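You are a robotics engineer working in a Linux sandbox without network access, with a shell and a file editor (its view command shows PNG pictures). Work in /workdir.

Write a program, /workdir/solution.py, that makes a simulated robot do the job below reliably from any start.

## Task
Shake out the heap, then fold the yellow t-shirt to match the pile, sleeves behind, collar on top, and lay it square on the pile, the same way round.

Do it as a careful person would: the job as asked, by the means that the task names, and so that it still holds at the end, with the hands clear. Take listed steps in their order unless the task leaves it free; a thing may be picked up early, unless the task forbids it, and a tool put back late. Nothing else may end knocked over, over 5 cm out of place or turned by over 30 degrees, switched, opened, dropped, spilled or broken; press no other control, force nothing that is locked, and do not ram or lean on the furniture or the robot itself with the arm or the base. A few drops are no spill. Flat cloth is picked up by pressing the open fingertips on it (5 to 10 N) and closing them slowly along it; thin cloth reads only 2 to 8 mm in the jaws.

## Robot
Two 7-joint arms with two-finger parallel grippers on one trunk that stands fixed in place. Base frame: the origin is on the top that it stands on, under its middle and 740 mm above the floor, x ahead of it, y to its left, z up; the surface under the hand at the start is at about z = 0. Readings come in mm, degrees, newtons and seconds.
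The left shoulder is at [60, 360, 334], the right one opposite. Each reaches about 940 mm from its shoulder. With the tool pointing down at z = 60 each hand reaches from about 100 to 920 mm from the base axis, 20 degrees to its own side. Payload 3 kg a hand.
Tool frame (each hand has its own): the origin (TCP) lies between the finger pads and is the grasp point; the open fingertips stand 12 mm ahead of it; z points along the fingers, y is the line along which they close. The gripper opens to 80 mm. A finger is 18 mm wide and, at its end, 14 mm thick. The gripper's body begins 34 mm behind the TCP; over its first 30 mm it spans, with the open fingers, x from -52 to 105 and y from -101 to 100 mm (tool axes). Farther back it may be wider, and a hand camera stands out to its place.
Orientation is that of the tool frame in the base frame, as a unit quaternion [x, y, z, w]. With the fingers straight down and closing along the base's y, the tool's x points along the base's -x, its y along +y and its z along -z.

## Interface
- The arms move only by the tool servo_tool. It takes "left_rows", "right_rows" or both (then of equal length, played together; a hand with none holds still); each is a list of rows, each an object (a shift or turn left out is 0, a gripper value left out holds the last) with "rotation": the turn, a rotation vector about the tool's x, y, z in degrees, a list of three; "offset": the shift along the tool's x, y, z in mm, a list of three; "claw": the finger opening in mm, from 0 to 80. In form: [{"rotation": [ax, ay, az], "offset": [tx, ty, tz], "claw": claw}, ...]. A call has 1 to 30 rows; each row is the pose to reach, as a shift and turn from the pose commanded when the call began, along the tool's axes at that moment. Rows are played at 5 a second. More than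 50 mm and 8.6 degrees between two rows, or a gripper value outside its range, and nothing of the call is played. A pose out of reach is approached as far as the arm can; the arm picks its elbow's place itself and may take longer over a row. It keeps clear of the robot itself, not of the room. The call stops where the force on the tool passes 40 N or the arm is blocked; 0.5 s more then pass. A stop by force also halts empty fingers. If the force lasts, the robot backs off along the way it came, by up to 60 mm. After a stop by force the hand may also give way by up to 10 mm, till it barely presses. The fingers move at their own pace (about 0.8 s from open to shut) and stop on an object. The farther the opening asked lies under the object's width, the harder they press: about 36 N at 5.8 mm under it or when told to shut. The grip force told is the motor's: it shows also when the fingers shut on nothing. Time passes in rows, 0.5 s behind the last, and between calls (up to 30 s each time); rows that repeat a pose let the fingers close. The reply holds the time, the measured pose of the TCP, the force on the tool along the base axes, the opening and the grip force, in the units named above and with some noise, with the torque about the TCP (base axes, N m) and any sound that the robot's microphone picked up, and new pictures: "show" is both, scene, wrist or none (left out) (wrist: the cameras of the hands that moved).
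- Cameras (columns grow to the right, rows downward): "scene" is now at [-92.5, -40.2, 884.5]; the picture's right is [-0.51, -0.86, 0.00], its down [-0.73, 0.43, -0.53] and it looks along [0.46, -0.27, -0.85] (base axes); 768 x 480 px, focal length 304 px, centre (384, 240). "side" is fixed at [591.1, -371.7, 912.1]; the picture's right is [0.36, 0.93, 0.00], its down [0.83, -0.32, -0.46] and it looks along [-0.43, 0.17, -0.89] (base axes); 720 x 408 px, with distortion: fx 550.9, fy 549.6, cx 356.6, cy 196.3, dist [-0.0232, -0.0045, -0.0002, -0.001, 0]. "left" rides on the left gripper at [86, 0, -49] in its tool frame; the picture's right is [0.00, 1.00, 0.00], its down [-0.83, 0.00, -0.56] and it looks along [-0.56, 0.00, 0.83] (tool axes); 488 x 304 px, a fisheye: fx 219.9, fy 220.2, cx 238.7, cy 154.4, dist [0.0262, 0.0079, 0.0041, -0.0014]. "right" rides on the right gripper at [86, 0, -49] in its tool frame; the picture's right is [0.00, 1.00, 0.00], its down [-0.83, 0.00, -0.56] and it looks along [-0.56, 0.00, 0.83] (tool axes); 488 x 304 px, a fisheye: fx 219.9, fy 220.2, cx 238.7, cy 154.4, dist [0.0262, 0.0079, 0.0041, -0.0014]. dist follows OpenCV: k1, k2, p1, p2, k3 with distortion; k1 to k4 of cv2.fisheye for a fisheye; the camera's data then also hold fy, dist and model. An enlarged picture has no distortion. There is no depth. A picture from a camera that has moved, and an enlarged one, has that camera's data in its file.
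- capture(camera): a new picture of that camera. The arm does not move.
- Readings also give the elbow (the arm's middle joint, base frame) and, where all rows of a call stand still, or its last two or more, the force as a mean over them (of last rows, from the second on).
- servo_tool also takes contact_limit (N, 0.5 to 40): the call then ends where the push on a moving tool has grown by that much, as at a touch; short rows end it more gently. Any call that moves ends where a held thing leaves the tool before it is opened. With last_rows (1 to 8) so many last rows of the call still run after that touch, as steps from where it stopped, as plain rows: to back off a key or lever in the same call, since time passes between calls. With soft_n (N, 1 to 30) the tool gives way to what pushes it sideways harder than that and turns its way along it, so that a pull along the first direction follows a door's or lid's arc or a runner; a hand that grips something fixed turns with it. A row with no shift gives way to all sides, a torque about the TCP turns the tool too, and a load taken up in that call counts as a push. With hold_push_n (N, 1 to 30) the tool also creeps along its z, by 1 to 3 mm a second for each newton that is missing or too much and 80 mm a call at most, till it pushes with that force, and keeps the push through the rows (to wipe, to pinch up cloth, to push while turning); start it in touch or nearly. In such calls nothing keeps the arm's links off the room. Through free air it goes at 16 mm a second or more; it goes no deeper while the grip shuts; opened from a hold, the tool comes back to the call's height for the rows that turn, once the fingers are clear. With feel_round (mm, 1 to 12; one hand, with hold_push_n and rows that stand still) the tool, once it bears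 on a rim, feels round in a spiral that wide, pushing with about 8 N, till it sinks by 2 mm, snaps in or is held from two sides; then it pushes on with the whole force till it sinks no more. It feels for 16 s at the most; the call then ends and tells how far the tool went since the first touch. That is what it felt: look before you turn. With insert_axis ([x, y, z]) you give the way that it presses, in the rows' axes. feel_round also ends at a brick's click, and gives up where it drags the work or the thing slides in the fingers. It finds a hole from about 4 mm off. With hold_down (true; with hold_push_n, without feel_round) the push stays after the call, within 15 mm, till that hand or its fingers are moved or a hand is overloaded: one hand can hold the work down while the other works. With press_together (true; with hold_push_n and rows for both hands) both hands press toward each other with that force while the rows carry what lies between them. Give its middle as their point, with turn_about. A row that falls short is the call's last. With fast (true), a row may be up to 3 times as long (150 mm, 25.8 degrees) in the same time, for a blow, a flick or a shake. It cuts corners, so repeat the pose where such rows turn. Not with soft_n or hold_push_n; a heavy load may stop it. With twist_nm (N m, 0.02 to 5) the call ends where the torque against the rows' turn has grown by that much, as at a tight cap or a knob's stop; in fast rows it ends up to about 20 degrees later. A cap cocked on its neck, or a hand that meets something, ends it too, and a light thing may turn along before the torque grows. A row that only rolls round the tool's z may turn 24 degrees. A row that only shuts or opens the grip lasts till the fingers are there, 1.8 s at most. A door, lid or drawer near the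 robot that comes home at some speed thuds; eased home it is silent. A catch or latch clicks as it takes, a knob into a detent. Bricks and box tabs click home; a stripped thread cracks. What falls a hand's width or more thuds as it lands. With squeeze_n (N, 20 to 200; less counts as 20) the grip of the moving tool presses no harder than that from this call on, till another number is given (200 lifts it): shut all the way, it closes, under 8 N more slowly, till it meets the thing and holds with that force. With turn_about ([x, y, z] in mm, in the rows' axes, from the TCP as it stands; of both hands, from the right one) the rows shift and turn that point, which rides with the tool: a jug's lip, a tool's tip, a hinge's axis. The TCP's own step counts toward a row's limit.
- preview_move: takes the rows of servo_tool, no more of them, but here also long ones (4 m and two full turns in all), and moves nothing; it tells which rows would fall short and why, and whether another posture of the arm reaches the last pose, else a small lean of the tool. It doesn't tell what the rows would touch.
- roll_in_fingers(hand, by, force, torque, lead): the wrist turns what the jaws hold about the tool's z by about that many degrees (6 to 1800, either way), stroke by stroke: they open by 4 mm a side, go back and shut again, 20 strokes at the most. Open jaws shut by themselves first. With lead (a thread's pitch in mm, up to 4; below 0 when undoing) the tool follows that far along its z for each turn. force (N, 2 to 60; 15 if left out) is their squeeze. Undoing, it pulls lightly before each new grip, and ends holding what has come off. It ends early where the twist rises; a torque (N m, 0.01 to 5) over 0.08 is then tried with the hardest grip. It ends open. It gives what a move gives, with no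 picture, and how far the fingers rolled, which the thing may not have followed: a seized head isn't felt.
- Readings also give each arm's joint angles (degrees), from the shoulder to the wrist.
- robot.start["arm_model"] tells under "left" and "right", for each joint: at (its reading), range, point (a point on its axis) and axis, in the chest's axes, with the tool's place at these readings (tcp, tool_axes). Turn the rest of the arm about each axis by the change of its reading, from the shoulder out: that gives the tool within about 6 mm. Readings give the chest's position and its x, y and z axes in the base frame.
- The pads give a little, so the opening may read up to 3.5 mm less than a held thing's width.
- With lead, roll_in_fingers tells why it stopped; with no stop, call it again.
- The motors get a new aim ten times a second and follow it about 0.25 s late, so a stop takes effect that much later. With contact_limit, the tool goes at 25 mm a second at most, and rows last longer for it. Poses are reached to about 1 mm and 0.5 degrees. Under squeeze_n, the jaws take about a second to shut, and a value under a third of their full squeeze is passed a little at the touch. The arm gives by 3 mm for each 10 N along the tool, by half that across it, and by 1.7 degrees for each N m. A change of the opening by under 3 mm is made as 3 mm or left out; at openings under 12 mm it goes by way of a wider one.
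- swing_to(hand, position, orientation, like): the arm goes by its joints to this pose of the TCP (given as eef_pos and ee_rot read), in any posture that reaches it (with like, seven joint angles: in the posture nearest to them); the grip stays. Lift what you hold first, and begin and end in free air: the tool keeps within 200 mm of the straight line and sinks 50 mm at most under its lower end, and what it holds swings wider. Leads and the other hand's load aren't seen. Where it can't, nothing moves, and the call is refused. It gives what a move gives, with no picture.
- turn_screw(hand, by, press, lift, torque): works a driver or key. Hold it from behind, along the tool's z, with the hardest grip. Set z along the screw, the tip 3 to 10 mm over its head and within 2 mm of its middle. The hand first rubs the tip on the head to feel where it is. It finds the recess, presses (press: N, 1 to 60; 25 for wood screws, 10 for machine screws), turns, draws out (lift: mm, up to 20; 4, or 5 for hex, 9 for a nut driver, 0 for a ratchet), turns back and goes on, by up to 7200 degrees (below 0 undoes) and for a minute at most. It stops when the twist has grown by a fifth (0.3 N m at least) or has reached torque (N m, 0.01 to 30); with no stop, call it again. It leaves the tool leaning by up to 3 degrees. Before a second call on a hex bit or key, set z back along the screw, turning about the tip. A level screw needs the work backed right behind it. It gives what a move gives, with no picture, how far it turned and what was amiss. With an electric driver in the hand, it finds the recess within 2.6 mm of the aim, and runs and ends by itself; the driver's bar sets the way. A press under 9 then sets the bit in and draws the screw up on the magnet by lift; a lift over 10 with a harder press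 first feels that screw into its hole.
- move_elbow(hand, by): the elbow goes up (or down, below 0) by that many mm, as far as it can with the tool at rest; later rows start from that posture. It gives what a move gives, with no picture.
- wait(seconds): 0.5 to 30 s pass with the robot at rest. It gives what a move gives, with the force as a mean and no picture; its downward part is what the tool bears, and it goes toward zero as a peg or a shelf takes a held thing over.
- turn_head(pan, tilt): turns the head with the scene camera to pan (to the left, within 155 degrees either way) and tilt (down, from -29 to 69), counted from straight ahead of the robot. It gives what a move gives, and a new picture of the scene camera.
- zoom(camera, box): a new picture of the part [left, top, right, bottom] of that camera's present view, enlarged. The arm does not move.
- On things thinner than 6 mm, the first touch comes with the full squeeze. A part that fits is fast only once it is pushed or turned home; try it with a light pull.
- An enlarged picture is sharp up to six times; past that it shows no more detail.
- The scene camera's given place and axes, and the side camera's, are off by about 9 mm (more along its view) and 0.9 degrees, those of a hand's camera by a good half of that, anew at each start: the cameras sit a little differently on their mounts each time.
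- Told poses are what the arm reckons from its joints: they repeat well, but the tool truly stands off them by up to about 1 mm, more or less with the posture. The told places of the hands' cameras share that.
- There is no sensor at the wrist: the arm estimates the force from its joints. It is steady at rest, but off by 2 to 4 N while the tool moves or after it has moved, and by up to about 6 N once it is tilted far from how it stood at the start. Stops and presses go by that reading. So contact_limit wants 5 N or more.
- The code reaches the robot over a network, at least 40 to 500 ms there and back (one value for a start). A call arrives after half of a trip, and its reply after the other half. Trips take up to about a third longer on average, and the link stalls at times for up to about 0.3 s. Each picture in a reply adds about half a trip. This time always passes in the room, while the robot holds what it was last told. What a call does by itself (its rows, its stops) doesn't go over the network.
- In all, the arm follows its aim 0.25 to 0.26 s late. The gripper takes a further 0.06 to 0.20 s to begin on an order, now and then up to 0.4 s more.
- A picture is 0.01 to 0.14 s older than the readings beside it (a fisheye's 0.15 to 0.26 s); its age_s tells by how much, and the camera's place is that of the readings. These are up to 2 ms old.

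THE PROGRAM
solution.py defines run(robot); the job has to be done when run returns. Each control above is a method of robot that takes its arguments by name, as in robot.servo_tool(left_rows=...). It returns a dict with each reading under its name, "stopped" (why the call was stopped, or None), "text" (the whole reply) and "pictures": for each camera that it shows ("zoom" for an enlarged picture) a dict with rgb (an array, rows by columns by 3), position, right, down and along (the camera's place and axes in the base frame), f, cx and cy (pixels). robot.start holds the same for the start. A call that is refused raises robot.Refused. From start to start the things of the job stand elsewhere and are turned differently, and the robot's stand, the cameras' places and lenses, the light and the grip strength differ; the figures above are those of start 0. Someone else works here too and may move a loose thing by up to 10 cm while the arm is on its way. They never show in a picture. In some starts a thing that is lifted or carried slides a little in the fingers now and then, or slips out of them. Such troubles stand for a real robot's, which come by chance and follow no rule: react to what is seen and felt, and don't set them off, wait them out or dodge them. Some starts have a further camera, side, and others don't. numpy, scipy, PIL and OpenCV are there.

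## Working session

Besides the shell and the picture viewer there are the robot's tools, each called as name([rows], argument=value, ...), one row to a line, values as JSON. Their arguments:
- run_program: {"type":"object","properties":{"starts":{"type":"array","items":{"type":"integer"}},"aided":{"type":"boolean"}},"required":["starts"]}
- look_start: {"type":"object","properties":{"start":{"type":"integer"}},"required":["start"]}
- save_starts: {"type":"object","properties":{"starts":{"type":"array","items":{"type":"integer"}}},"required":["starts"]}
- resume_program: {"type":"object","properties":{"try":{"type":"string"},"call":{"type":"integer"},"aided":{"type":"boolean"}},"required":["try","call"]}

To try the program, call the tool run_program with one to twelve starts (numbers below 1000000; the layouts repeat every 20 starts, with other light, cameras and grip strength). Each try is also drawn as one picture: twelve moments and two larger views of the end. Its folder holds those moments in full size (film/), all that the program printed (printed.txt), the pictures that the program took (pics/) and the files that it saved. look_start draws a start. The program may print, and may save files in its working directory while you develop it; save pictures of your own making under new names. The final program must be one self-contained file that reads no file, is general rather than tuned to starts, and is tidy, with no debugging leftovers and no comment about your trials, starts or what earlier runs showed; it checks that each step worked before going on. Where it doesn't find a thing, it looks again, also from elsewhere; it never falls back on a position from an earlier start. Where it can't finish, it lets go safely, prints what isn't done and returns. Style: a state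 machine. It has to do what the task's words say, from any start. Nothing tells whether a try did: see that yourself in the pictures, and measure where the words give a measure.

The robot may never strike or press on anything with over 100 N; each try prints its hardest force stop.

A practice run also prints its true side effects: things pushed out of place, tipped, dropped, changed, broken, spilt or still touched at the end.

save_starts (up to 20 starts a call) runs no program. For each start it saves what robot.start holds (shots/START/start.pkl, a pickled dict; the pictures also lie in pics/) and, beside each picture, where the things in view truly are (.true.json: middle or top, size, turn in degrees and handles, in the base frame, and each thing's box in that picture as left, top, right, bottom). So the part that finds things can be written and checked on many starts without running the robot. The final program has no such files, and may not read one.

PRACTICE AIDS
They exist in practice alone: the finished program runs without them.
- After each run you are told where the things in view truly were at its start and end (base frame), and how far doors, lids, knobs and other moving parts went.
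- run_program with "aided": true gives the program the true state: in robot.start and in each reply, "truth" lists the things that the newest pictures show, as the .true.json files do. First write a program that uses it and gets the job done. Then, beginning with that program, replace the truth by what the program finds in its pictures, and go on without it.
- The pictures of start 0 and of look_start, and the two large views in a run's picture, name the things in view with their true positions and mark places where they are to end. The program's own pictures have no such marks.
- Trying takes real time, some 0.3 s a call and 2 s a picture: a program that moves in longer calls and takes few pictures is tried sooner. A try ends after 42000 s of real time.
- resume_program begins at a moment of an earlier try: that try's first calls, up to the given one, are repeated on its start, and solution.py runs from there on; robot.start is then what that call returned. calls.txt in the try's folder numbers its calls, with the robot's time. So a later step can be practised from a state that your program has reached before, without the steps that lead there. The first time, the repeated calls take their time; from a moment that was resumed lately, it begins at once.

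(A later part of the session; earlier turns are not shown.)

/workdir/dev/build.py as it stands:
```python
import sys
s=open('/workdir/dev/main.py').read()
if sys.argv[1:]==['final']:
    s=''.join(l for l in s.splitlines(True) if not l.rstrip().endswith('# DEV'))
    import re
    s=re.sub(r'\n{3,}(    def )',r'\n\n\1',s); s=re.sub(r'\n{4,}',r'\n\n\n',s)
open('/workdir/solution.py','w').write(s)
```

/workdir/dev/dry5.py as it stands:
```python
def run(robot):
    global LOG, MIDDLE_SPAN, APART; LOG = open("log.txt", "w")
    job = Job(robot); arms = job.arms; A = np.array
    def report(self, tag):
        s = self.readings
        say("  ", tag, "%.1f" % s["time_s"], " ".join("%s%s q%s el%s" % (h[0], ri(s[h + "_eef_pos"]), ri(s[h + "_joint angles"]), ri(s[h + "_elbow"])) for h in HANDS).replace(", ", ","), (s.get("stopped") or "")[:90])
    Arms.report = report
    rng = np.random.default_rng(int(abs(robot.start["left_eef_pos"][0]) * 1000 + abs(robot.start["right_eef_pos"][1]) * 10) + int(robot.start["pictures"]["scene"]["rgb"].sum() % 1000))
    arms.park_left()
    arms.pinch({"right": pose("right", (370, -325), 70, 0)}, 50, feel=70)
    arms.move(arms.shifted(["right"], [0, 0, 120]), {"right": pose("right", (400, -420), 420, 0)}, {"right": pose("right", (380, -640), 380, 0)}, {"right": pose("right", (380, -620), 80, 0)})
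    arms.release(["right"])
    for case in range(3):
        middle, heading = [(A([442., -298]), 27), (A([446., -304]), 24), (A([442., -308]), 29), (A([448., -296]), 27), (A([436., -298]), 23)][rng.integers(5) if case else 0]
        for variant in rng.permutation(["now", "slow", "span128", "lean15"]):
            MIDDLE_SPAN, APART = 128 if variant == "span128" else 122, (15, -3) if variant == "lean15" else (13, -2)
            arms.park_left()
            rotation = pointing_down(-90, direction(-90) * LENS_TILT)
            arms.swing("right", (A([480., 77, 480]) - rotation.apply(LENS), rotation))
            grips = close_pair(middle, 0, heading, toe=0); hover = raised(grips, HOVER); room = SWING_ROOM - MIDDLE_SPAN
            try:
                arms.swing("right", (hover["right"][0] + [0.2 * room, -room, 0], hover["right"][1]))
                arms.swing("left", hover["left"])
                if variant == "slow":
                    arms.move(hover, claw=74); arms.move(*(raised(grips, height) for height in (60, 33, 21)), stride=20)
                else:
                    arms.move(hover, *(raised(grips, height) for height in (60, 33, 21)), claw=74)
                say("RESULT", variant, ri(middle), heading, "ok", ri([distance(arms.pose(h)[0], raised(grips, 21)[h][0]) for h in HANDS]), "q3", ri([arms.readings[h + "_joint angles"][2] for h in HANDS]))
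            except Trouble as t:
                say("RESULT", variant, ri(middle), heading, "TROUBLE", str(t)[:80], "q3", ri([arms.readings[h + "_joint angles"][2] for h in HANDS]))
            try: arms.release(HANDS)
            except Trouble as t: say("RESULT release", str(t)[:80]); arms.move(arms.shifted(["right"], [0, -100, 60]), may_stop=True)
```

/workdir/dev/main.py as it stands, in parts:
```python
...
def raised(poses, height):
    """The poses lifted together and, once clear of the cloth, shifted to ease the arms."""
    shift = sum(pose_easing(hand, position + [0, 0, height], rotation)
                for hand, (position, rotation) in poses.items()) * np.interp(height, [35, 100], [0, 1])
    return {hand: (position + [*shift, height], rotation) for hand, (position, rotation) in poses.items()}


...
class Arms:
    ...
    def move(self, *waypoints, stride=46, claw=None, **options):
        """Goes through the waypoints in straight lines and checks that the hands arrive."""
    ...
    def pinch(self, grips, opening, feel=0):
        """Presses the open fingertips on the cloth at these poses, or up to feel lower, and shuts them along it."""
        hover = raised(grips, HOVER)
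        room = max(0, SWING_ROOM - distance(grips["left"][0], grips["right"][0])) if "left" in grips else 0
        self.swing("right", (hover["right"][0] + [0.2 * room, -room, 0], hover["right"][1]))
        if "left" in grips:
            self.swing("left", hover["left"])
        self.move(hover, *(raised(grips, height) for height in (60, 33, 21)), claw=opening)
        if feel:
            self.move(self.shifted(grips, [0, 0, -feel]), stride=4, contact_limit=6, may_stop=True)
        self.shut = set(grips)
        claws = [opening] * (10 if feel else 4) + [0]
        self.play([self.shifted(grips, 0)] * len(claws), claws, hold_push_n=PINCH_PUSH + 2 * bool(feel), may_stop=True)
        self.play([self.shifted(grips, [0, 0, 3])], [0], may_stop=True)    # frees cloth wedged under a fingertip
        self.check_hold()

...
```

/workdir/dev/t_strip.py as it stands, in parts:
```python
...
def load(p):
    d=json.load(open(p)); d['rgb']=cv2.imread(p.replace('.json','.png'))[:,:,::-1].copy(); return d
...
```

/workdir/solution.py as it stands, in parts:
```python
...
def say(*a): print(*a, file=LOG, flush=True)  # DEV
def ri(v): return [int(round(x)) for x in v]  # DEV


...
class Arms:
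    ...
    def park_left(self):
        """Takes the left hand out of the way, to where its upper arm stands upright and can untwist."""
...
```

run_program(starts=[72,73,74,75,76,77], aided=true)

```text
start 72: the program ran to its end; ended at 258 s after 82 calls; force stops 0; side effects: none; picture: runs/026_start72/film.png
truly, at the start (base frame, mm): yellow t-shirt middle [373.0, -325.0, 35.0], its own corners (two of the hem, then the upper outer ends) [[417.0, -332.0, 1.0], [367.0, -352.0, 2.0], [257.0, -334.0, 1.0], [413.0, -267.0, 1.0]], the middle of its top edge [343.0, -324.0, 56.0], 18% lying open; folded teal t-shirt middle [444.0, 58.0, 39.0], turned 79.0 degrees; folded red t-shirt middle [434.0, 60.0, 18.0], turned 76.0 degrees; clothes board middle [438.0, 55.0, 4.0], turned 77.0 degrees
truly, at the end (base frame, mm): yellow t-shirt middle [380.0, -605.0, 33.0], its own corners (two of the hem, then the upper outer ends) [[426.0, -620.0, 1.0], [366.0, -607.0, 2.0], [280.0, -593.0, 1.0], [365.0, -563.0, 2.0]], the middle of its top edge [336.0, -613.0, 57.0], 18% lying open; folded teal t-shirt middle [444.0, 58.0, 39.0], turned 79.0 degrees; folded red t-shirt middle [434.0, 60.0, 18.0], turned 76.0 degrees; clothes board middle [438.0, 55.0, 4.0], turned 77.0 degrees

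start 73: the program ran to its end; ended at 255 s after 82 calls; force stops 0; side effects: none; picture: runs/026_start73/film.png
truly, at the start (base frame, mm): yellow t-shirt middle [347.0, -325.0, 35.0], its own corners (two of the hem, then the upper outer ends) [[303.0, -318.0, 1.0], [353.0, -298.0, 2.0], [463.0, -316.0, 1.0], [307.0, -383.0, 1.0]], the middle of its top edge [377.0, -326.0, 56.0], 18% lying open; folded teal t-shirt middle [423.0, 80.0, 39.0], turned 79.0 degrees; folded red t-shirt middle [413.0, 82.0, 18.0], turned 77.0 degrees; clothes board middle [417.0, 76.0, 4.0], turned 78.0 degrees
truly, at the end (base frame, mm): yellow t-shirt middle [374.0, -637.0, 37.0], its own corners (two of the hem, then the upper outer ends) [[312.0, -677.0, 1.0], [404.0, -668.0, 1.0], [468.0, -601.0, 5.0], [408.0, -690.0, 1.0]], the middle of its top edge [394.0, -608.0, 68.0], 15% lying open; folded teal t-shirt middle [423.0, 80.0, 39.0], turned 79.0 degrees; folded red t-shirt middle [413.0, 82.0, 18.0], turned 77.0 degrees; clothes board middle [417.0, 76.0, 4.0], turned 78.0 degrees

start 74: the program ran to its end; ended at 295 s after 82 calls; force stops 0; side effects: none; picture: runs/026_start74/film.png
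truly, at the start (base frame, mm): yellow t-shirt middle [373.0, -325.0, 35.0], its own corners (two of the hem, then the upper outer ends) [[417.0, -332.0, 1.0], [367.0, -352.0, 2.0], [257.0, -334.0, 1.0], [413.0, -267.0, 1.0]], the middle of its top edge [343.0, -324.0, 56.0], 18% lying open; folded teal t-shirt middle [432.0, 44.0, 39.0], turned 103.0 degrees; folded red t-shirt middle [421.0, 32.0, 18.0], turned 100.0 degrees; clothes board middle [427.0, 39.0, 4.0], turned 102.0 degrees
truly, at the end (base frame, mm): yellow t-shirt middle [398.0, -609.0, 31.0], its own corners (two of the hem, then the upper outer ends) [[424.0, -626.0, 2.0], [392.0, -652.0, 2.0], [378.0, -666.0, 14.0], [382.0, -573.0, 2.0]], the middle of its top edge [324.0, -633.0, 33.0], 20% lying open; folded teal t-shirt middle [432.0, 44.0, 39.0], turned 103.0 degrees; folded red t-shirt middle [421.0, 32.0, 18.0], turned 100.0 degrees; clothes board middle [427.0, 39.0, 4.0], turned 102.0 degrees

start 75: the program ran to its end; ended at 255 s after 82 calls; force stops 0; side effects: none; picture: runs/026_start75/film.png
truly, at the start (base frame, mm): yellow t-shirt middle [351.0, -322.0, 32.0], its own corners (two of the hem, then the upper outer ends) [[355.0, -401.0, 1.0], [347.0, -329.0, 1.0], [449.0, -273.0, 1.0], [274.0, -377.0, 1.0]], the middle of its top edge [373.0, -238.0, 5.0], 21% lying open; folded teal t-shirt middle [436.0, 98.0, 39.0], turned 96.0 degrees; folded red t-shirt middle [425.0, 89.0, 18.0], turned 94.0 degrees; clothes board middle [432.0, 93.0, 4.0], turned 95.0 degrees
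truly, at the end (base frame, mm): yellow t-shirt middle [360.0, -638.0, 31.0], its own corners (two of the hem, then the upper outer ends) [[383.0, -677.0, 5.0], [369.0, -642.0, 11.0], [432.0, -581.0, 1.0], [358.0, -649.0, 1.0]], the middle of its top edge [348.0, -577.0, 2.0], 17% lying open; folded red t-shirt middle [425.0, 89.0, 18.0], turned 94.0 degrees; folded teal t-shirt middle [436.0, 98.0, 39.0], turned 96.0 degrees; clothes board middle [432.0, 93.0, 4.0], turned 95.0 degrees

start 76: the program ran to its end; ended at 265 s after 82 calls; force stops 0; side effects: none; picture: runs/026_start76/film.png
truly, at the start (base frame, mm): yellow t-shirt middle [373.0, -325.0, 35.0], its own corners (two of the hem, then the upper outer ends) [[417.0, -332.0, 1.0], [367.0, -352.0, 2.0], [257.0, -334.0, 1.0], [413.0, -267.0, 1.0]], the middle of its top edge [343.0, -324.0, 56.0], 18% lying open; folded teal t-shirt middle [366.0, 169.0, 39.0], turned 110.0 degrees; folded red t-shirt middle [357.0, 159.0, 18.0], turned 107.0 degrees; clothes board middle [363.0, 163.0, 4.0], turned 108.0 degrees
truly, at the end (base frame, mm): yellow t-shirt middle [407.0, -622.0, 31.0], its own corners (two of the hem, then the upper outer ends) [[446.0, -642.0, 1.0], [409.0, -652.0, 2.0], [372.0, -672.0, 5.0], [412.0, -558.0, 1.0]], the middle of its top edge [332.0, -614.0, 18.0], 19% lying open

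start 77: the program ran to its end; ended at 262 s after 82 calls; force stops 0; side effects: none; picture: runs/026_start77/film.png
truly, at the start (base frame, mm): yellow t-shirt middle [351.0, -322.0, 32.0], its own corners (two of the hem, then the upper outer ends) [[355.0, -401.0, 1.0], [347.0, -329.0, 1.0], [449.0, -273.0, 1.0], [274.0, -377.0, 1.0]], the middle of its top edge [373.0, -238.0, 5.0], 21% lying open; folded teal t-shirt middle [405.0, 60.0, 39.0], turned 88.0 degrees; folded red t-shirt middle [395.0, 59.0, 18.0], turned 85.0 degrees; clothes board middle [399.0, 55.0, 4.0], turned 86.0 degrees
truly, at the end (base frame, mm): yellow t-shirt middle [362.0, -635.0, 32.0], its own corners (two of the hem, then the upper outer ends) [[377.0, -672.0, 7.0], [355.0, -643.0, 30.0], [433.0, -607.0, 1.0], [360.0, -650.0, 1.0]], the middle of its top edge [356.0, -580.0, 2.0], 16% lying open; folded teal t-shirt middle [405.0, 60.0, 39.0], turned 88.0 degrees; folded red t-shirt middle [395.0, 59.0, 18.0], turned 85.0 degrees; clothes board middle [399.0, 55.0, 4.0], turned 86.0 degrees
```

```bash
cd /workdir; cp dev/final_025.py solution.py; grep -h RESULT runs/026_start*/log.txt | cut -c8-150 | sort | uniq -c; sed -n '12,26p' runs/026_start72/log.txt | cut -c1-200
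```

```text
      1 lean15 [436, -298] 23 ok [1, 1] q3 [15, 9]
      1 lean15 [436, -298] 23 ok [1, 1] q3 [17, 15]
      1 lean15 [442, -298] 27 TROUBLE stopped in row 9 (left hand): the arm was blocked (arm near the other arm); the  q3 [21, 0]
      1 lean15 [442, -298] 27 ok [0, 2] q3 [44, 13]
      1 lean15 [442, -298] 27 ok [1, 0] q3 [20, 10]
      1 lean15 [442, -298] 27 ok [1, 1] q3 [20, 11]
      1 lean15 [442, -298] 27 ok [1, 1] q3 [21, 12]
      1 lean15 [442, -298] 27 ok [1, 1] q3 [32, 13]
      1 lean15 [442, -298] 27 ok [1, 1] q3 [48, 14]
      1 lean15 [442, -298] 27 ok [1, 1] q3 [49, 13]
      1 lean15 [442, -308] 29 ok [0, 0] q3 [39, 12]
      1 lean15 [442, -308] 29 ok [1, 1] q3 [12, 2]
      1 lean15 [442, -308] 29 ok [1, 1] q3 [12, 4]
      1 lean15 [442, -308] 29 ok [1, 1] q3 [13, 6]
      1 lean15 [446, -304] 24 ok [1, 1] q3 [17, 8]
      1 lean15 [448, -296] 27 ok [1, 1] q3 [20, 10]
      2 lean15 [448, -296] 27 ok [1, 1] q3 [20, 9]
      1 now [436, -298] 23 ok [1, 1] q3 [13, 6]
      1 now [436, -298] 23 ok [1, 2] q3 [13, 6]
      1 now [442, -298] 27 ok [0, 1] q3 [12, 5]
      1 now [442, -298] 27 ok [0, 1] q3 [12, 6]
      1 now [442, -298] 27 ok [0, 1] q3 [16, 6]
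      1 now [442, -298] 27 ok [1, 0] q3 [29, 8]
      1 now [442, -298] 27 ok [1, 1] q3 [11, 5]
      1 now [442, -298] 27 ok [1, 1] q3 [11, 8]
      1 now [442, -298] 27 ok [1, 1] q3 [12, 9]
      1 now [442, -298] 27 ok [1, 1] q3 [13, 7]
      1 now [442, -308] 29 ok [1, 1] q3 [12, 0]
      1 now [442, -308] 29 ok [1, 1] q3 [12, 6]
      1 now [442, -308] 29 ok [1, 1] q3 [13, 0]
      1 now [442, -308] 29 ok [1, 1] q3 [24, 9]
      1 now [446, -304] 24 ok [1, 1] q3 [12, 5]
      1 now [448, -296] 27 ok [1, 1] q3 [12, 3]
      1 now [448, -296] 27 ok [1, 1] q3 [12, 5]
      1 now [448, -296] 27 ok [1, 1] q3 [12, 6]
      1 slow [436, -298] 23 ok [1, 0] q3 [16, 6]
      1 slow [436, -298] 23 ok [1, 1] q3 [13, 7]
      1 slow [442, -298] 27 ok [0, 1] q3 [13, 6]
      1 slow [442, -298] 27 ok [1, 0] q3 [12, 6]
      1 slow [442, -298] 27 ok [1, 0] q3 [12, 7]
      1 slow [442, -298] 27 ok [1, 1] q3 [12, 5]
      1 slow [442, -298] 27 ok [1, 1] q3 [12, 7]
      1 slow [442, -298] 27 ok [1, 1] q3 [17, 9]
      1 slow [442, -298] 27 ok [1, 1] q3 [29, 7]
      1 slow [442, -298] 27 ok [1, 1] q3 [46, 8]
      1 slow [442, -308] 29 ok [1, 1] q3 [13, 1]
      1 slow [442, -308] 29 ok [2, 0] q3 [43, 7]
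      1 slow [442, -308] 29 ok [2, 1] q3 [12, 1]
      1 slow [442, -308] 29 ok [2, 1] q3 [23, 7]
      1 slow [446, -304] 24 ok [1, 0] q3 [13, 6]
      1 slow [448, -296] 27 ok [0, 1] q3 [12, 5]
      1 slow [448, -296] 27 ok [1, 0] q3 [12, 6]
      1 slow [448, -296] 27 ok [1, 1] q3 [12, 6]
      1 span128 [436, -298] 23 ok [1, 1] q3 [12, 5]
      1 span128 [436, -298] 23 ok [2, 1] q3 [13, 8]
      1 span128 [442, -298] 27 ok [1, 0] q3 [12, 6]
      2 span128 [442, -298] 27 ok [1, 1] q3 [12, 7]
      1 span128 [442, -298] 27 ok [1, 1] q3 [12, 8]
      1 span128 [442, -298] 27 ok [1, 1] q3 [12, 9]
      1 span128 [442, -298] 27 ok [1, 1] q3 [14, 6]
      1 span128 [442, -298] 27 ok [1, 1] q3 [14, 7]
      1 span128 [442, -298] 27 ok [1, 1] q3 [23, 8]
      1 span128 [442, -308] 29 ok [0, 1] q3 [12, 7]
      1 span128 [442, -308] 29 ok [1, 0] q3 [12, 8]
      1 span128 [442, -308] 29 ok [1, 1] q3 [12, 7]
      1 span128 [442, -308] 29 ok [1, 1] q3 [41, 10]
      1 span128 [446, -304] 24 ok [2, 2] q3 [12, 7]
      1 span128 [448, -296] 27 ok [0, 1] q3 [11, 5]
      1 span128 [448, -296] 27 ok [1, 1] q3 [12, 7]
      1 span128 [448, -296] 27 ok [1, 1] q3 [26, 8]
   servo_tool 38.4 l[498,-269,21] q[46,68,12,57,2,58,-104] el[274,117,376] r[386,-327,21] q[3,17,8,165,22,-4,-38] el[229,-340,613] 
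RESULT span128 [442, -298] 27 ok [1, 1] q3 [12, 8]
   servo_tool 40.6 l[506,-268,126] q[44,59,13,59,2,66,-102] el[270,130,430] r[393,-326,126] q[17,-10,-13,169,-4,19,-19] el[87,-371,659] 
   swing_to 44.0 l[591,300,300] q[13,0,-6,124,0,56,-84] el[140,351,651] r[393,-326,126] q[17,-10,-13,169,-4,19,-19] el[88,-371,659] 
   swing_to 47.6 l[591,300,300] q[13,0,-6,124,0,56,-84] el[140,351,651] r[480,33,391] q[45,-7,-7,125,36,46,106] el[98,-336,657] 
   swing_to 52.2 l[591,300,300] q[13,0,-6,124,0,56,-84] el[140,351,651] r[436,-533,130] q[3,1,-27,155,5,23,-56] el[138,-394,649] 
   swing_to 55.5 l[503,-269,130] q[45,58,13,60,2,66,-102] el[268,129,435] r[436,-533,130] q[3,1,-27,155,5,23,-56] el[138,-394,649] 
   servo_tool 57.2 l[503,-270,130] q[45,58,13,59,2,66,-102] el[268,129,433] r[393,-325,131] q[13,-11,-8,169,-3,20,-20] el[81,-367,660] 
   servo_tool 59.8 l[496,-270,21] q[37,72,29,57,-17,59,-96] el[295,136,366] r[388,-326,20] q[4,17,7,165,22,-4,-39] el[231,-338,612] 
RESULT slow [442, -298] 27 ok [1, 1] q3 [29, 7]
   servo_tool 62.1 l[500,-270,126] q[35,62,31,60,-16,66,-95] el[292,147,422] r[392,-326,126] q[18,-10,-14,169,-5,19,-18] el[87,-372,659] 
   swing_to 65.5 l[591,300,300] q[5,0,2,124,0,57,-84] el[140,351,651] r[392,-326,126] q[18,-10,-14,169,-5,19,-19] el[87,-372,659] 
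   swing_to 69.1 l[591,300,300] q[5,0,2,124,0,56,-84] el[140,351,651] r[480,33,391] q[42,-7,-4,125,37,46,105] el[97,-335,658] 
   swing_to 73.7 l[591,300,300] q[5,0,2,124,0,56,-84] el[140,351,651] r[439,-532,130] q[-1,1,-24,154,7,23,-58] el[140,-394,649] 
   swing_to 77.1 l[506,-268,130] q[39,60,22,58,-4,67,-100] el[283,139,425] r[439,-532,130] q[-1,1,-24,154,7,23,-58] el[140,-394,649] 
```

```bash
cd /workdir; grep -h -B4 -A2 "RESULT.*TROUBLE" runs/026_start*/log.txt | cut -c1-200; echo; grep -h -B1 "RESULT now" runs/026_start*/log.txt | grep servo | cut -c1-160 | sed 's/.*r\[/r[/' ; python3 - <<'EOF'
import pickle,glob
p=glob.glob('/workdir/shots/*/start.pkl')[0]; d=pickle.load(open(p,'rb'))
print([j['range'] for j in d['arm_model']['right']['joints']] if 'joints' in d['arm_model']['right'] else d['arm_model']['right'])
EOF
```

```text
   swing_to 31.8 l[590,300,300] q[12,0,-5,124,0,56,-84] el[139,351,651] r[480,34,391] q[45,-7,-7,125,37,46,105] el[98,-335,657] 
   swing_to 36.3 l[590,300,300] q[12,0,-5,124,0,57,-84] el[139,351,651] r[439,-533,130] q[3,1,-27,154,7,23,-58] el[140,-394,649] 
   swing_to 39.7 l[506,-269,130] q[40,60,21,58,-4,67,-100] el[282,138,426] r[439,-532,130] q[3,1,-27,154,7,23,-57] el[140,-394,649] 
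   servo_tool 42.0 l[496,-269,52] q[40,66,21,59,-5,61,-101] el[285,130,391] r[389,-326,55] q[13,8,0,167,30,2,-44] el[185,-331,634] stopped in row 9 (left hand): the arm was blocked (arm near the other
RESULT lean15 [442, -298] 27 TROUBLE stopped in row 9 (left hand): the arm was blocked (arm near the other arm); the  q3 [21, 0]
   servo_tool 44.4 l[512,-268,159] q[39,59,22,56,-4,71,-100] el[281,140,431] r[404,-325,160] q[18,-16,-14,168,-6,26,-18] el[54,-383,660] 
   swing_to 47.8 l[590,299,300] q[7,0,0,124,0,57,-83] el[141,351,650] r[404,-325,160] q[18,-16,-14,168,-6,26,-18] el[54,-383,660] 

r[387,-326,21] q[3,17,8,165,24,-4,-40] el[230,-338,612] 
r[390,-337,21] q[0,17,0,165,-12,-4,-16] el[231,-360,612] 
r[386,-326,20] q[4,17,6,165,21,-4,-38] el[231,-338,612] 
r[388,-326,21] q[4,17,8,165,25,-4,-40] el[230,-337,612] 
r[390,-328,21] q[3,17,5,165,13,-4,-29] el[231,-343,612] 
r[394,-323,22] q[4,17,5,164,15,-4,-32] el[230,-340,612] 
r[388,-326,20] q[2,17,9,165,23,-4,-39] el[231,-341,612] 
r[388,-338,21] q[1,17,6,165,17,-4,-38] el[231,-347,612] 
r[381,-321,20] q[4,17,6,166,15,-6,-28] el[230,-339,612] 
r[388,-325,21] q[3,17,6,166,15,-4,-33] el[230,-343,612] 
r[394,-323,20] q[5,17,3,164,10,-4,-29] el[232,-340,611] 
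r[388,-326,22] q[4,17,5,166,14,-4,-32] el[229,-342,613] 
r[388,-325,22] q[3,17,5,166,10,-5,-29] el[230,-344,613] 
r[394,-324,20] q[5,18,6,164,22,-4,-38] el[232,-336,611] 
r[388,-338,21] q[0,17,9,165,23,-5,-44] el[231,-347,612] 
r[388,-325,20] q[4,17,7,165,18,-4,-36] el[231,-340,611] 
r[379,-322,21] q[4,17,6,167,12,-6,-26] el[228,-341,613] 
r[389,-338,20] q[0,17,0,166,-12,-4,-17] el[231,-359,612] 
{'at': [-20.8, -47.86, -2.12, 155.0, -1.64, 72.82, -21.75], 'range': [[-164.0, 164.0], [-99.0, 99.0], [-164.0, 164.0], [6.0, 174.0], [-164.0, 164.0], [-33.0, 179.0], [-209.0, 119.0]], 'point': [[60.0, -360.0, 0.0], [60.0, -360.0, 0.0], [-159.1, -276.8, 212.0], [-108.4, -299.3, 273.2], [254.1, -446.4, 238.7], [254.1, -446.4, 238.7], [335.9, -479.0, 131.8]], 'axis': [[0.0, 0.0, 1.0], [0.3551, 0.9348, 0.0], [-0.6932, 0.2634, 0.6709], [0.3781, 0.9254, 0.0274], [0.8876, -0.3539, -0.2949], [0.3704, 0.9289, 0.0], [0.0005, -0.0002, -1.0]], 'slides': [False, False, False, False, False, False, False], 'tcp': [335.9, -479.0, 31.8], 'tool_axes': [[-1.0, -0.0002, -0.0005], [-0.0002, 1.0, -0.0002], [0.0005, -0.0002, -1.0]]}
```

```bash
cd /workdir; for s in $(seq 100 111); do echo -n "$s $(date -r runs/025_start$s/pics/$(ls runs/025_start$s/pics | grep zoom.png | head -1) +%H:%M)-$(date -r runs/025_start$s/pics/$(ls runs/025_start$s/pics | grep zoom.png | tail -1) +%H:%M) film $(date -r runs/025_start$s/film.png +%H:%M); "; done; echo; for d in runs/020_start* runs/021_start*; do grep -B1 "^final" $d/log.txt | grep look | sed "s|^|${d:5} |" | cut -c1-150; done
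```

```text
100 00:00-00:00 film 00:00; 101 00:00-00:00 film 00:00; 102 00:00-00:00 film 00:00; 103 00:00-00:00 film 00:00; 104 00:00-00:00 film 00:00; 105 00:00-00:00 film 00:00; 106 00:00-00:00 film 00:00; 107 00:00-00:00 film 00:00; 108 00:00-00:00 film 00:00; 109 00:00-00:00 film 00:00; 110 00:00-00:00 film 00:00; 111 00:00-00:00 film 00:00; 
020_start43 look 6 [([[326, 91, 65], [341, 132, 60], [374, 42, 67], [427, 141, 68]], [312, 107, 61], 0.25, 87.0)]
020_start44 look 6 [([[319, 75, 66], [316, 134, 54], [407, 60, 62], [406, 180, 60]], [308, 81, 66], 0.24, 89.0)]
020_start45 look 7 [([[317, 41, 56], [294, 126, 57], [336, 61, 76], [314, 140, 57]], [266, 83, 51], 0.27, 95.0)]
020_start48 look 6 [([[335, 58, 60], [341, 146, 63], [406, 46, 67], [412, 135, 58]], [339, 113, 59], 0.26, 88.0)]
020_start49 look 6 [([[271, 77, 65], [302, 124, 59], [309, 21, 71], [347, 109, 59]], [270, 105, 63], 0.26, 98.0)]
020_start50 look 6 [([[325, 106, 62], [349, 160, 63], [413, 52, 75], [452, 189, 61]], [336, 125, 65], 0.24, 86.0)]
020_start51 look 6 [([[332, 21, 67], [327, 97, 59], [376, 5, 64], [385, 112, 59]], [317, 40, 62], 0.26, 87.0)]
021_start53 look 10 [([[332, 79, 57], [356, 149, 64], [368, 57, 65], [408, 133, 59]], [321, 92, 54], 0.28, 86.0)]
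021_start54 look 7 [([[357, -5, 58], [327, 62, 53], [438, -11, 69], [394, 60, 55]], [331, 32, 55], 0.26, 92.0)]
021_start55 look 9 [([[362, 40, 60], [351, 119, 53], [405, 28, 76], [406, 113, 54]], [328, 79, 52], 0.28, 91.0)]
021_start56 look 6 [([[329, 123, 57], [286, 172, 51], [313, 135, 57], [330, 152, 66]], [257, 129, 51], 0.29, 94.0)]
021_start58 look 10 [([[340, 80, 65], [302, 133, 66], [396, 78, 80], [365, 131, 62]], [305, 113, 66], 0.27, 89.0)]
021_start59 look 6 [([[354, 27, 75], [344, 121, 56], [359, 49, 63], [391, 90, 54]], [307, 96, 51], 0.28, 92.0)]
021_start60 look 10 [([[354, 40, 56], [324, 134, 60], [396, 51, 76], [375, 121, 55]], [315, 89, 51], 0.28, 89.0)]
021_start66 look 6 [([[344, 64, 64], [330, 138, 61], [386, 82, 68], [392, 154, 62]], [318, 104, 51], 0.27, 91.0)]
021_start67 look 10 [([[327, 48, 66], [291, 121, 55], [374, 60, 72], [348, 121, 54]], [285, 83, 52], 0.27, 89.0)]
```

```bash
cd /workdir; python3 - <<'EOF'
p='dev/dry5.py'; s=open(p).read()
a=s.index("    for case in range(3):"); b=s.index("            arms.park_left()\n            rotation")
s=s[:a]+'''    for case in range(7):
        middle, heading = A([442., -298]) + rng.uniform(-4, 4, 2), 27 + rng.uniform(-1.5, 1.5)
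        MIDDLE_SPAN, APART = [(122, (13, -2)), (117, (13, -2)), (119, (15, -3))][case % 3]
        for variant in rng.permutation(["now", "slow"]):
'''+s[b:]
s=s.replace('say("RESULT", variant, ri(middle), heading,','say("RESULT", variant, MIDDLE_SPAN, ri(middle), round(heading),')
open(p,'w').write(s)
EOF
python3 dev/build.py; cat dev/dry5.py >> solution.py; python3 -m py_compile solution.py && echo ok
```

```text
ok
```

run_program(starts=[100,72,73,74,75,76,77,78], aided=true)

```text
start 100: the program ran to its end; ended at 308 s after 99 calls; force stops 0; side effects: none; picture: runs/027_start100/film.png
truly, at the start (base frame, mm): yellow t-shirt middle [351.0, -322.0, 32.0], its own corners (two of the hem, then the upper outer ends) [[355.0, -401.0, 1.0], [347.0, -329.0, 1.0], [449.0, -273.0, 1.0], [274.0, -377.0, 1.0]], the middle of its top edge [373.0, -238.0, 5.0], 21% lying open; folded teal t-shirt middle [420.0, 117.0, 39.0], turned 103.0 degrees; folded red t-shirt middle [409.0, 105.0, 18.0], turned 100.0 degrees; clothes board middle [416.0, 112.0, 4.0], turned 102.0 degrees
truly, at the end (base frame, mm): yellow t-shirt middle [361.0, -637.0, 33.0], its own corners (two of the hem, then the upper outer ends) [[380.0, -674.0, 8.0], [356.0, -640.0, 23.0], [434.0, -591.0, 1.0], [363.0, -659.0, 1.0]], the middle of its top edge [349.0, -578.0, 10.0], 17% lying open; folded red t-shirt middle [409.0, 105.0, 18.0], turned 100.0 degrees; folded teal t-shirt middle [420.0, 117.0, 39.0], turned 103.0 degrees; clothes board middle [416.0, 112.0, 4.0], turned 102.0 degrees

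start 72: the program ran to its end; ended at 303 s after 100 calls; force stops 0; side effects: none; picture: runs/027_start72/film.png
truly, at the start (base frame, mm): yellow t-shirt middle [373.0, -325.0, 35.0], its own corners (two of the hem, then the upper outer ends) [[417.0, -332.0, 1.0], [367.0, -352.0, 2.0], [257.0, -334.0, 1.0], [413.0, -267.0, 1.0]], the middle of its top edge [343.0, -324.0, 56.0], 18% lying open; folded teal t-shirt middle [444.0, 58.0, 39.0], turned 79.0 degrees; folded red t-shirt middle [434.0, 60.0, 18.0], turned 76.0 degrees; clothes board middle [438.0, 55.0, 4.0], turned 77.0 degrees
truly, at the end (base frame, mm): yellow t-shirt middle [398.0, -607.0, 30.0], its own corners (two of the hem, then the upper outer ends) [[413.0, -629.0, 1.0], [369.0, -632.0, 2.0], [319.0, -607.0, 1.0], [389.0, -580.0, 1.0]], the middle of its top edge [325.0, -631.0, 40.0], 21% lying open; folded teal t-shirt middle [444.0, 58.0, 39.0], turned 79.0 degrees; folded red t-shirt middle [434.0, 60.0, 18.0], turned 76.0 degrees; clothes board middle [438.0, 55.0, 4.0], turned 77.0 degrees

start 73: the program ran to its end; ended at 300 s after 98 calls; force stops 0; side effects: none; picture: runs/027_start73/film.png
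truly, at the start (base frame, mm): yellow t-shirt middle [347.0, -325.0, 35.0], its own corners (two of the hem, then the upper outer ends) [[303.0, -318.0, 1.0], [353.0, -298.0, 2.0], [463.0, -316.0, 1.0], [307.0, -383.0, 1.0]], the middle of its top edge [377.0, -326.0, 56.0], 18% lying open; folded teal t-shirt middle [423.0, 80.0, 39.0], turned 79.0 degrees; folded red t-shirt middle [413.0, 82.0, 18.0], turned 77.0 degrees; clothes board middle [417.0, 76.0, 4.0], turned 78.0 degrees
truly, at the end (base frame, mm): yellow t-shirt middle [367.0, -648.0, 35.0], its own corners (two of the hem, then the upper outer ends) [[293.0, -721.0, 4.0], [389.0, -641.0, 2.0], [462.0, -644.0, 4.0], [390.0, -682.0, 1.0]], the middle of its top edge [396.0, -611.0, 62.0], 16% lying open; folded teal t-shirt middle [423.0, 80.0, 39.0], turned 79.0 degrees; folded red t-shirt middle [413.0, 82.0, 18.0], turned 77.0 degrees; clothes board middle [417.0, 76.0, 4.0], turned 78.0 degrees

start 74: the program ran to its end; ended at 340 s after 99 calls; force stops 0; side effects: none; picture: runs/027_start74/film.png
truly, at the start (base frame, mm): yellow t-shirt middle [373.0, -325.0, 35.0], its own corners (two of the hem, then the upper outer ends) [[417.0, -332.0, 1.0], [367.0, -352.0, 2.0], [257.0, -334.0, 1.0], [413.0, -267.0, 1.0]], the middle of its top edge [343.0, -324.0, 56.0], 18% lying open; folded teal t-shirt middle [432.0, 44.0, 39.0], turned 103.0 degrees; folded red t-shirt middle [421.0, 32.0, 18.0], turned 100.0 degrees; clothes board middle [427.0, 39.0, 4.0], turned 102.0 degrees
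truly, at the end (base frame, mm): yellow t-shirt middle [398.0, -609.0, 31.0], its own corners (two of the hem, then the upper outer ends) [[424.0, -626.0, 2.0], [392.0, -652.0, 2.0], [378.0, -666.0, 14.0], [382.0, -573.0, 2.0]], the middle of its top edge [324.0, -633.0, 33.0], 20% lying open; folded teal t-shirt middle [432.0, 44.0, 39.0], turned 103.0 degrees; folded red t-shirt middle [421.0, 32.0, 18.0], turned 100.0 degrees; clothes board middle [427.0, 39.0, 4.0], turned 102.0 degrees

start 75: the program ran to its end; ended at 310 s after 100 calls; force stops 0; side effects: none; picture: runs/027_start75/film.png
truly, at the start (base frame, mm): yellow t-shirt middle [351.0, -322.0, 32.0], its own corners (two of the hem, then the upper outer ends) [[355.0, -401.0, 1.0], [347.0, -329.0, 1.0], [449.0, -273.0, 1.0], [274.0, -377.0, 1.0]], the middle of its top edge [373.0, -238.0, 5.0], 21% lying open; folded teal t-shirt middle [436.0, 98.0, 39.0], turned 96.0 degrees; folded red t-shirt middle [425.0, 89.0, 18.0], turned 94.0 degrees; clothes board middle [432.0, 93.0, 4.0], turned 95.0 degrees
truly, at the end (base frame, mm): yellow t-shirt middle [360.0, -634.0, 33.0], its own corners (two of the hem, then the upper outer ends) [[374.0, -669.0, 6.0], [362.0, -633.0, 26.0], [427.0, -610.0, 1.0], [365.0, -656.0, 1.0]], the middle of its top edge [352.0, -577.0, 1.0], 16% lying open; folded red t-shirt middle [425.0, 89.0, 18.0], turned 94.0 degrees; folded teal t-shirt middle [436.0, 98.0, 39.0], turned 96.0 degrees; clothes board middle [432.0, 93.0, 4.0], turned 95.0 degrees

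start 76: the program ran to its end; ended at 296 s after 98 calls; force stops 0; side effects: none; picture: runs/027_start76/film.png
truly, at the start (base frame, mm): yellow t-shirt middle [373.0, -325.0, 35.0], its own corners (two of the hem, then the upper outer ends) [[417.0, -332.0, 1.0], [367.0, -352.0, 2.0], [257.0, -334.0, 1.0], [413.0, -267.0, 1.0]], the middle of its top edge [343.0, -324.0, 56.0], 18% lying open; folded teal t-shirt middle [366.0, 169.0, 39.0], turned 110.0 degrees; folded red t-shirt middle [357.0, 159.0, 18.0], turned 107.0 degrees; clothes board middle [363.0, 163.0, 4.0], turned 108.0 degrees
truly, at the end (base frame, mm): yellow t-shirt middle [405.0, -624.0, 32.0], its own corners (two of the hem, then the upper outer ends) [[447.0, -638.0, 1.0], [403.0, -652.0, 2.0], [388.0, -674.0, 19.0], [391.0, -569.0, 1.0]], the middle of its top edge [320.0, -612.0, 11.0], 18% lying open

start 77: the program ran to its end; ended at 301 s after 99 calls; force stops 0; side effects: none; picture: runs/027_start77/film.png
truly, at the start (base frame, mm): yellow t-shirt middle [351.0, -322.0, 32.0], its own corners (two of the hem, then the upper outer ends) [[355.0, -401.0, 1.0], [347.0, -329.0, 1.0], [449.0, -273.0, 1.0], [274.0, -377.0, 1.0]], the middle of its top edge [373.0, -238.0, 5.0], 21% lying open; folded teal t-shirt middle [405.0, 60.0, 39.0], turned 88.0 degrees; folded red t-shirt middle [395.0, 59.0, 18.0], turned 85.0 degrees; clothes board middle [399.0, 55.0, 4.0], turned 86.0 degrees
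truly, at the end (base frame, mm): yellow t-shirt middle [362.0, -632.0, 31.0], its own corners (two of the hem, then the upper outer ends) [[383.0, -676.0, 6.0], [355.0, -637.0, 24.0], [434.0, -597.0, 1.0], [360.0, -652.0, 1.0]], the middle of its top edge [357.0, -578.0, 2.0], 17% lying open; folded teal t-shirt middle [405.0, 60.0, 39.0], turned 88.0 degrees; folded red t-shirt middle [395.0, 59.0, 18.0], turned 85.0 degrees; clothes board middle [399.0, 55.0, 4.0], turned 86.0 degrees

start 78: the program ran to its end; ended at 334 s after 99 calls; force stops 0; side effects: none; picture: runs/027_start78/film.png
truly, at the start (base frame, mm): yellow t-shirt middle [373.0, -325.0, 35.0], its own corners (two of the hem, then the upper outer ends) [[417.0, -332.0, 1.0], [367.0, -352.0, 2.0], [257.0, -335.0, 1.0], [413.0, -267.0, 1.0]], the middle of its top edge [343.0, -325.0, 56.0], 18% lying open; folded teal t-shirt middle [416.0, 126.0, 39.0], turned 106.0 degrees; folded red t-shirt middle [406.0, 115.0, 18.0], turned 104.0 degrees; clothes board middle [412.0, 120.0, 4.0], turned 105.0 degrees
truly, at the end (base frame, mm): yellow t-shirt middle [399.0, -619.0, 31.0], its own corners (two of the hem, then the upper outer ends) [[434.0, -637.0, 2.0], [403.0, -640.0, 1.0], [368.0, -672.0, 1.0], [377.0, -570.0, 1.0]], the middle of its top edge [330.0, -629.0, 23.0], 19% lying open; folded red t-shirt middle [406.0, 115.0, 18.0], turned 104.0 degrees; folded teal t-shirt middle [416.0, 126.0, 39.0], turned 106.0 degrees; clothes board middle [412.0, 120.0, 4.0], turned 105.0 degrees
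```

```bash
cd /workdir; cp dev/final_025.py solution.py; grep -h RESULT runs/027_start*/log.txt | awk '{print $2,$3,$7}' | sort | uniq -c; grep "RESULT.*\(TROUBLE\|release\)" runs/027_start*/log.txt | cut -c6-170
```

```text
     16 now 117 ok
      5 now 119 TROUBLE
     11 now 119 ok
     24 now 122 ok
     16 slow 117 ok
     16 slow 119 ok
     24 slow 122 ok
027_start74/log.txt:RESULT now 119 [440, -294] 26 TROUBLE stopped in row 9 (left hand): the arm was blocked (arm near the other arm); the  q3 [17, 3]
027_start75/log.txt:RESULT now 119 [439, -294] 28 TROUBLE stopped in row 9 (left hand): the arm was blocked (arm near the other arm); the  q3 [60, -6]
027_start76/log.txt:RESULT now 119 [438, -300] 27 TROUBLE stopped in row 9 (left hand): the arm was blocked (arm near the other arm); the  q3 [35, -3]
027_start77/log.txt:RESULT now 119 [438, -301] 28 TROUBLE stopped in row 9 (left hand): the arm was blocked (arm near the other arm); the  q3 [41, 8]
027_start77/log.txt:RESULT now 119 [443, -296] 27 TROUBLE stopped in row 9 (left hand): the arm was blocked (arm near the other arm); the  q3 [33, -6]
```

```bash
cd /workdir; cp dev/main.py dev/main_025.py; python3 - <<'EOF'
p='dev/main.py'; s=open(p).read()
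a="""        self.move(hover, *(raised(grips, height) for height in (60, 33, 21)), claw=opening)
"""
b="""        self.move(hover, claw=opening)
        self.move(*(raised(grips, height) for height in (60, 33, 21)), stride=20)   # slowly: a wrist may be straight
"""
if a in s: s=s.replace(a,b); open(p,'w').write(s)
assert b in s
EOF
python3 dev/build.py final; python3 dev/lint.py; diff dev/final_025.py solution.py; python3 dev/smoke.py runs/025_start101; cp solution.py dev/final_028.py; sed -n 1,50p solution.py
```

```text
unused globals {'run'}
unused attrs set()
unused methods set()
985 lines; long: []
240c240,241
<         self.move(hover, *(raised(grips, height) for height in (60, 33, 21)), claw=opening)
---
>         self.move(hover, claw=opening)
>         self.move(*(raised(grips, height) for height in (60, 33, 21)), stride=20)   # slowly: a wrist may be straight
Done. Holds taken: point, ends, side, fold line, middle
"""Shake out a heaped t-shirt, fold it like those on the pile and lay it on them.

The shirt is opened by pinching, lifting, shaking and dragging it over the table. After each
such move its outline is matched with a pattern, which tells where to take hold next. Once it
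lies flat and front up, both sides are folded behind it in one move, and the strip that results
is laid on the pile doubled over, collar on top.

Lengths are in mm and angles in degrees, in the base frame unless noted.
"""
import itertools
import math

import cv2
import numpy as np
from scipy.ndimage import gaussian_filter1d, maximum_filter1d
from scipy.optimize import least_squares
from scipy.spatial import cKDTree
from scipy.spatial.transform import Rotation
from scipy.stats import theilslopes

HANDS = ("left", "right")
BASE = {"left": np.array([60.0, 360.0]), "right": np.array([60.0, -360.0])}
REACH = (215, 778)              # distances from an arm's base at which it can pinch
WRIST = 207                     # from the TCP back to the wrist
LENS = np.array([86, 0, -49])   # the hand camera in the tool frame
LENS_TILT = 34                  # lean of the tool that points its camera straight down
TABLE_X, TABLE_Y = (130, 595), (-735, 580)
OVER_WORK = (446, -370, 649)    # the place of the right hand's camera for a look at the shirt
HOVER, SWING_ROOM = 130, 330    # how high over the table and how far apart the hands swing
PINCH_PUSH, HELD_WIDTH = 9, 1.4
PILE_BERTH = 100                # within this of the pile, a single hand feels its way down
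MIDDLE_SPAN = 122               # between the hands on the strip
APART = (13, -2)                # how the wrists lean along the line of two hands that are close together
TOE = 6                         # how far the fingers of such hands turn towards each other once lifted
DRIFT = 4                       # how far to their left the cloth then hangs

# One half of the flat shirt as (across, along), from the middle of the hem to that of the neck.
PATTERN = np.array([[0, 0], [153, 0], [158, 255], [183, 238], [238, 312], [139, 386], [53, 430],
                    [30, 417], [0, 414]], float)
HEM, FLANK = 0, 1               # the first two of the edges between these points
EDGE_WEIGHT = np.array([1, 0.7, 2.5, 1.5, 1.2, 1.2, 1.5, 1.5])      # how much each edge tells
HEM_CORNER, SLEEVE_TIP, LENGTH = PATTERN[1], PATTERN[4], PATTERN[6, 1]
MARGIN = 22                     # how far inside an edge the cloth is pinched

FOLD_LINE = 0.46                # from the shirt's middle to the first side fold, as a part of the pile's width
STRIP_WIDTH = 0.96              # from the first side fold to the second, likewise
HALF_FOLD = 8                   # the length of cloth that the last fold takes up
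OPENING = {"fold line": 40, "middle": 74}       # of the fingers for a hold, where more than one layer counts
LAID_ANGLE = {"side": 3, "ends": -38, "diagonal": -38}      # of the pattern, as a move mostly leaves it
MAX_MOVES, MAX_MISSES = 40, 8
```

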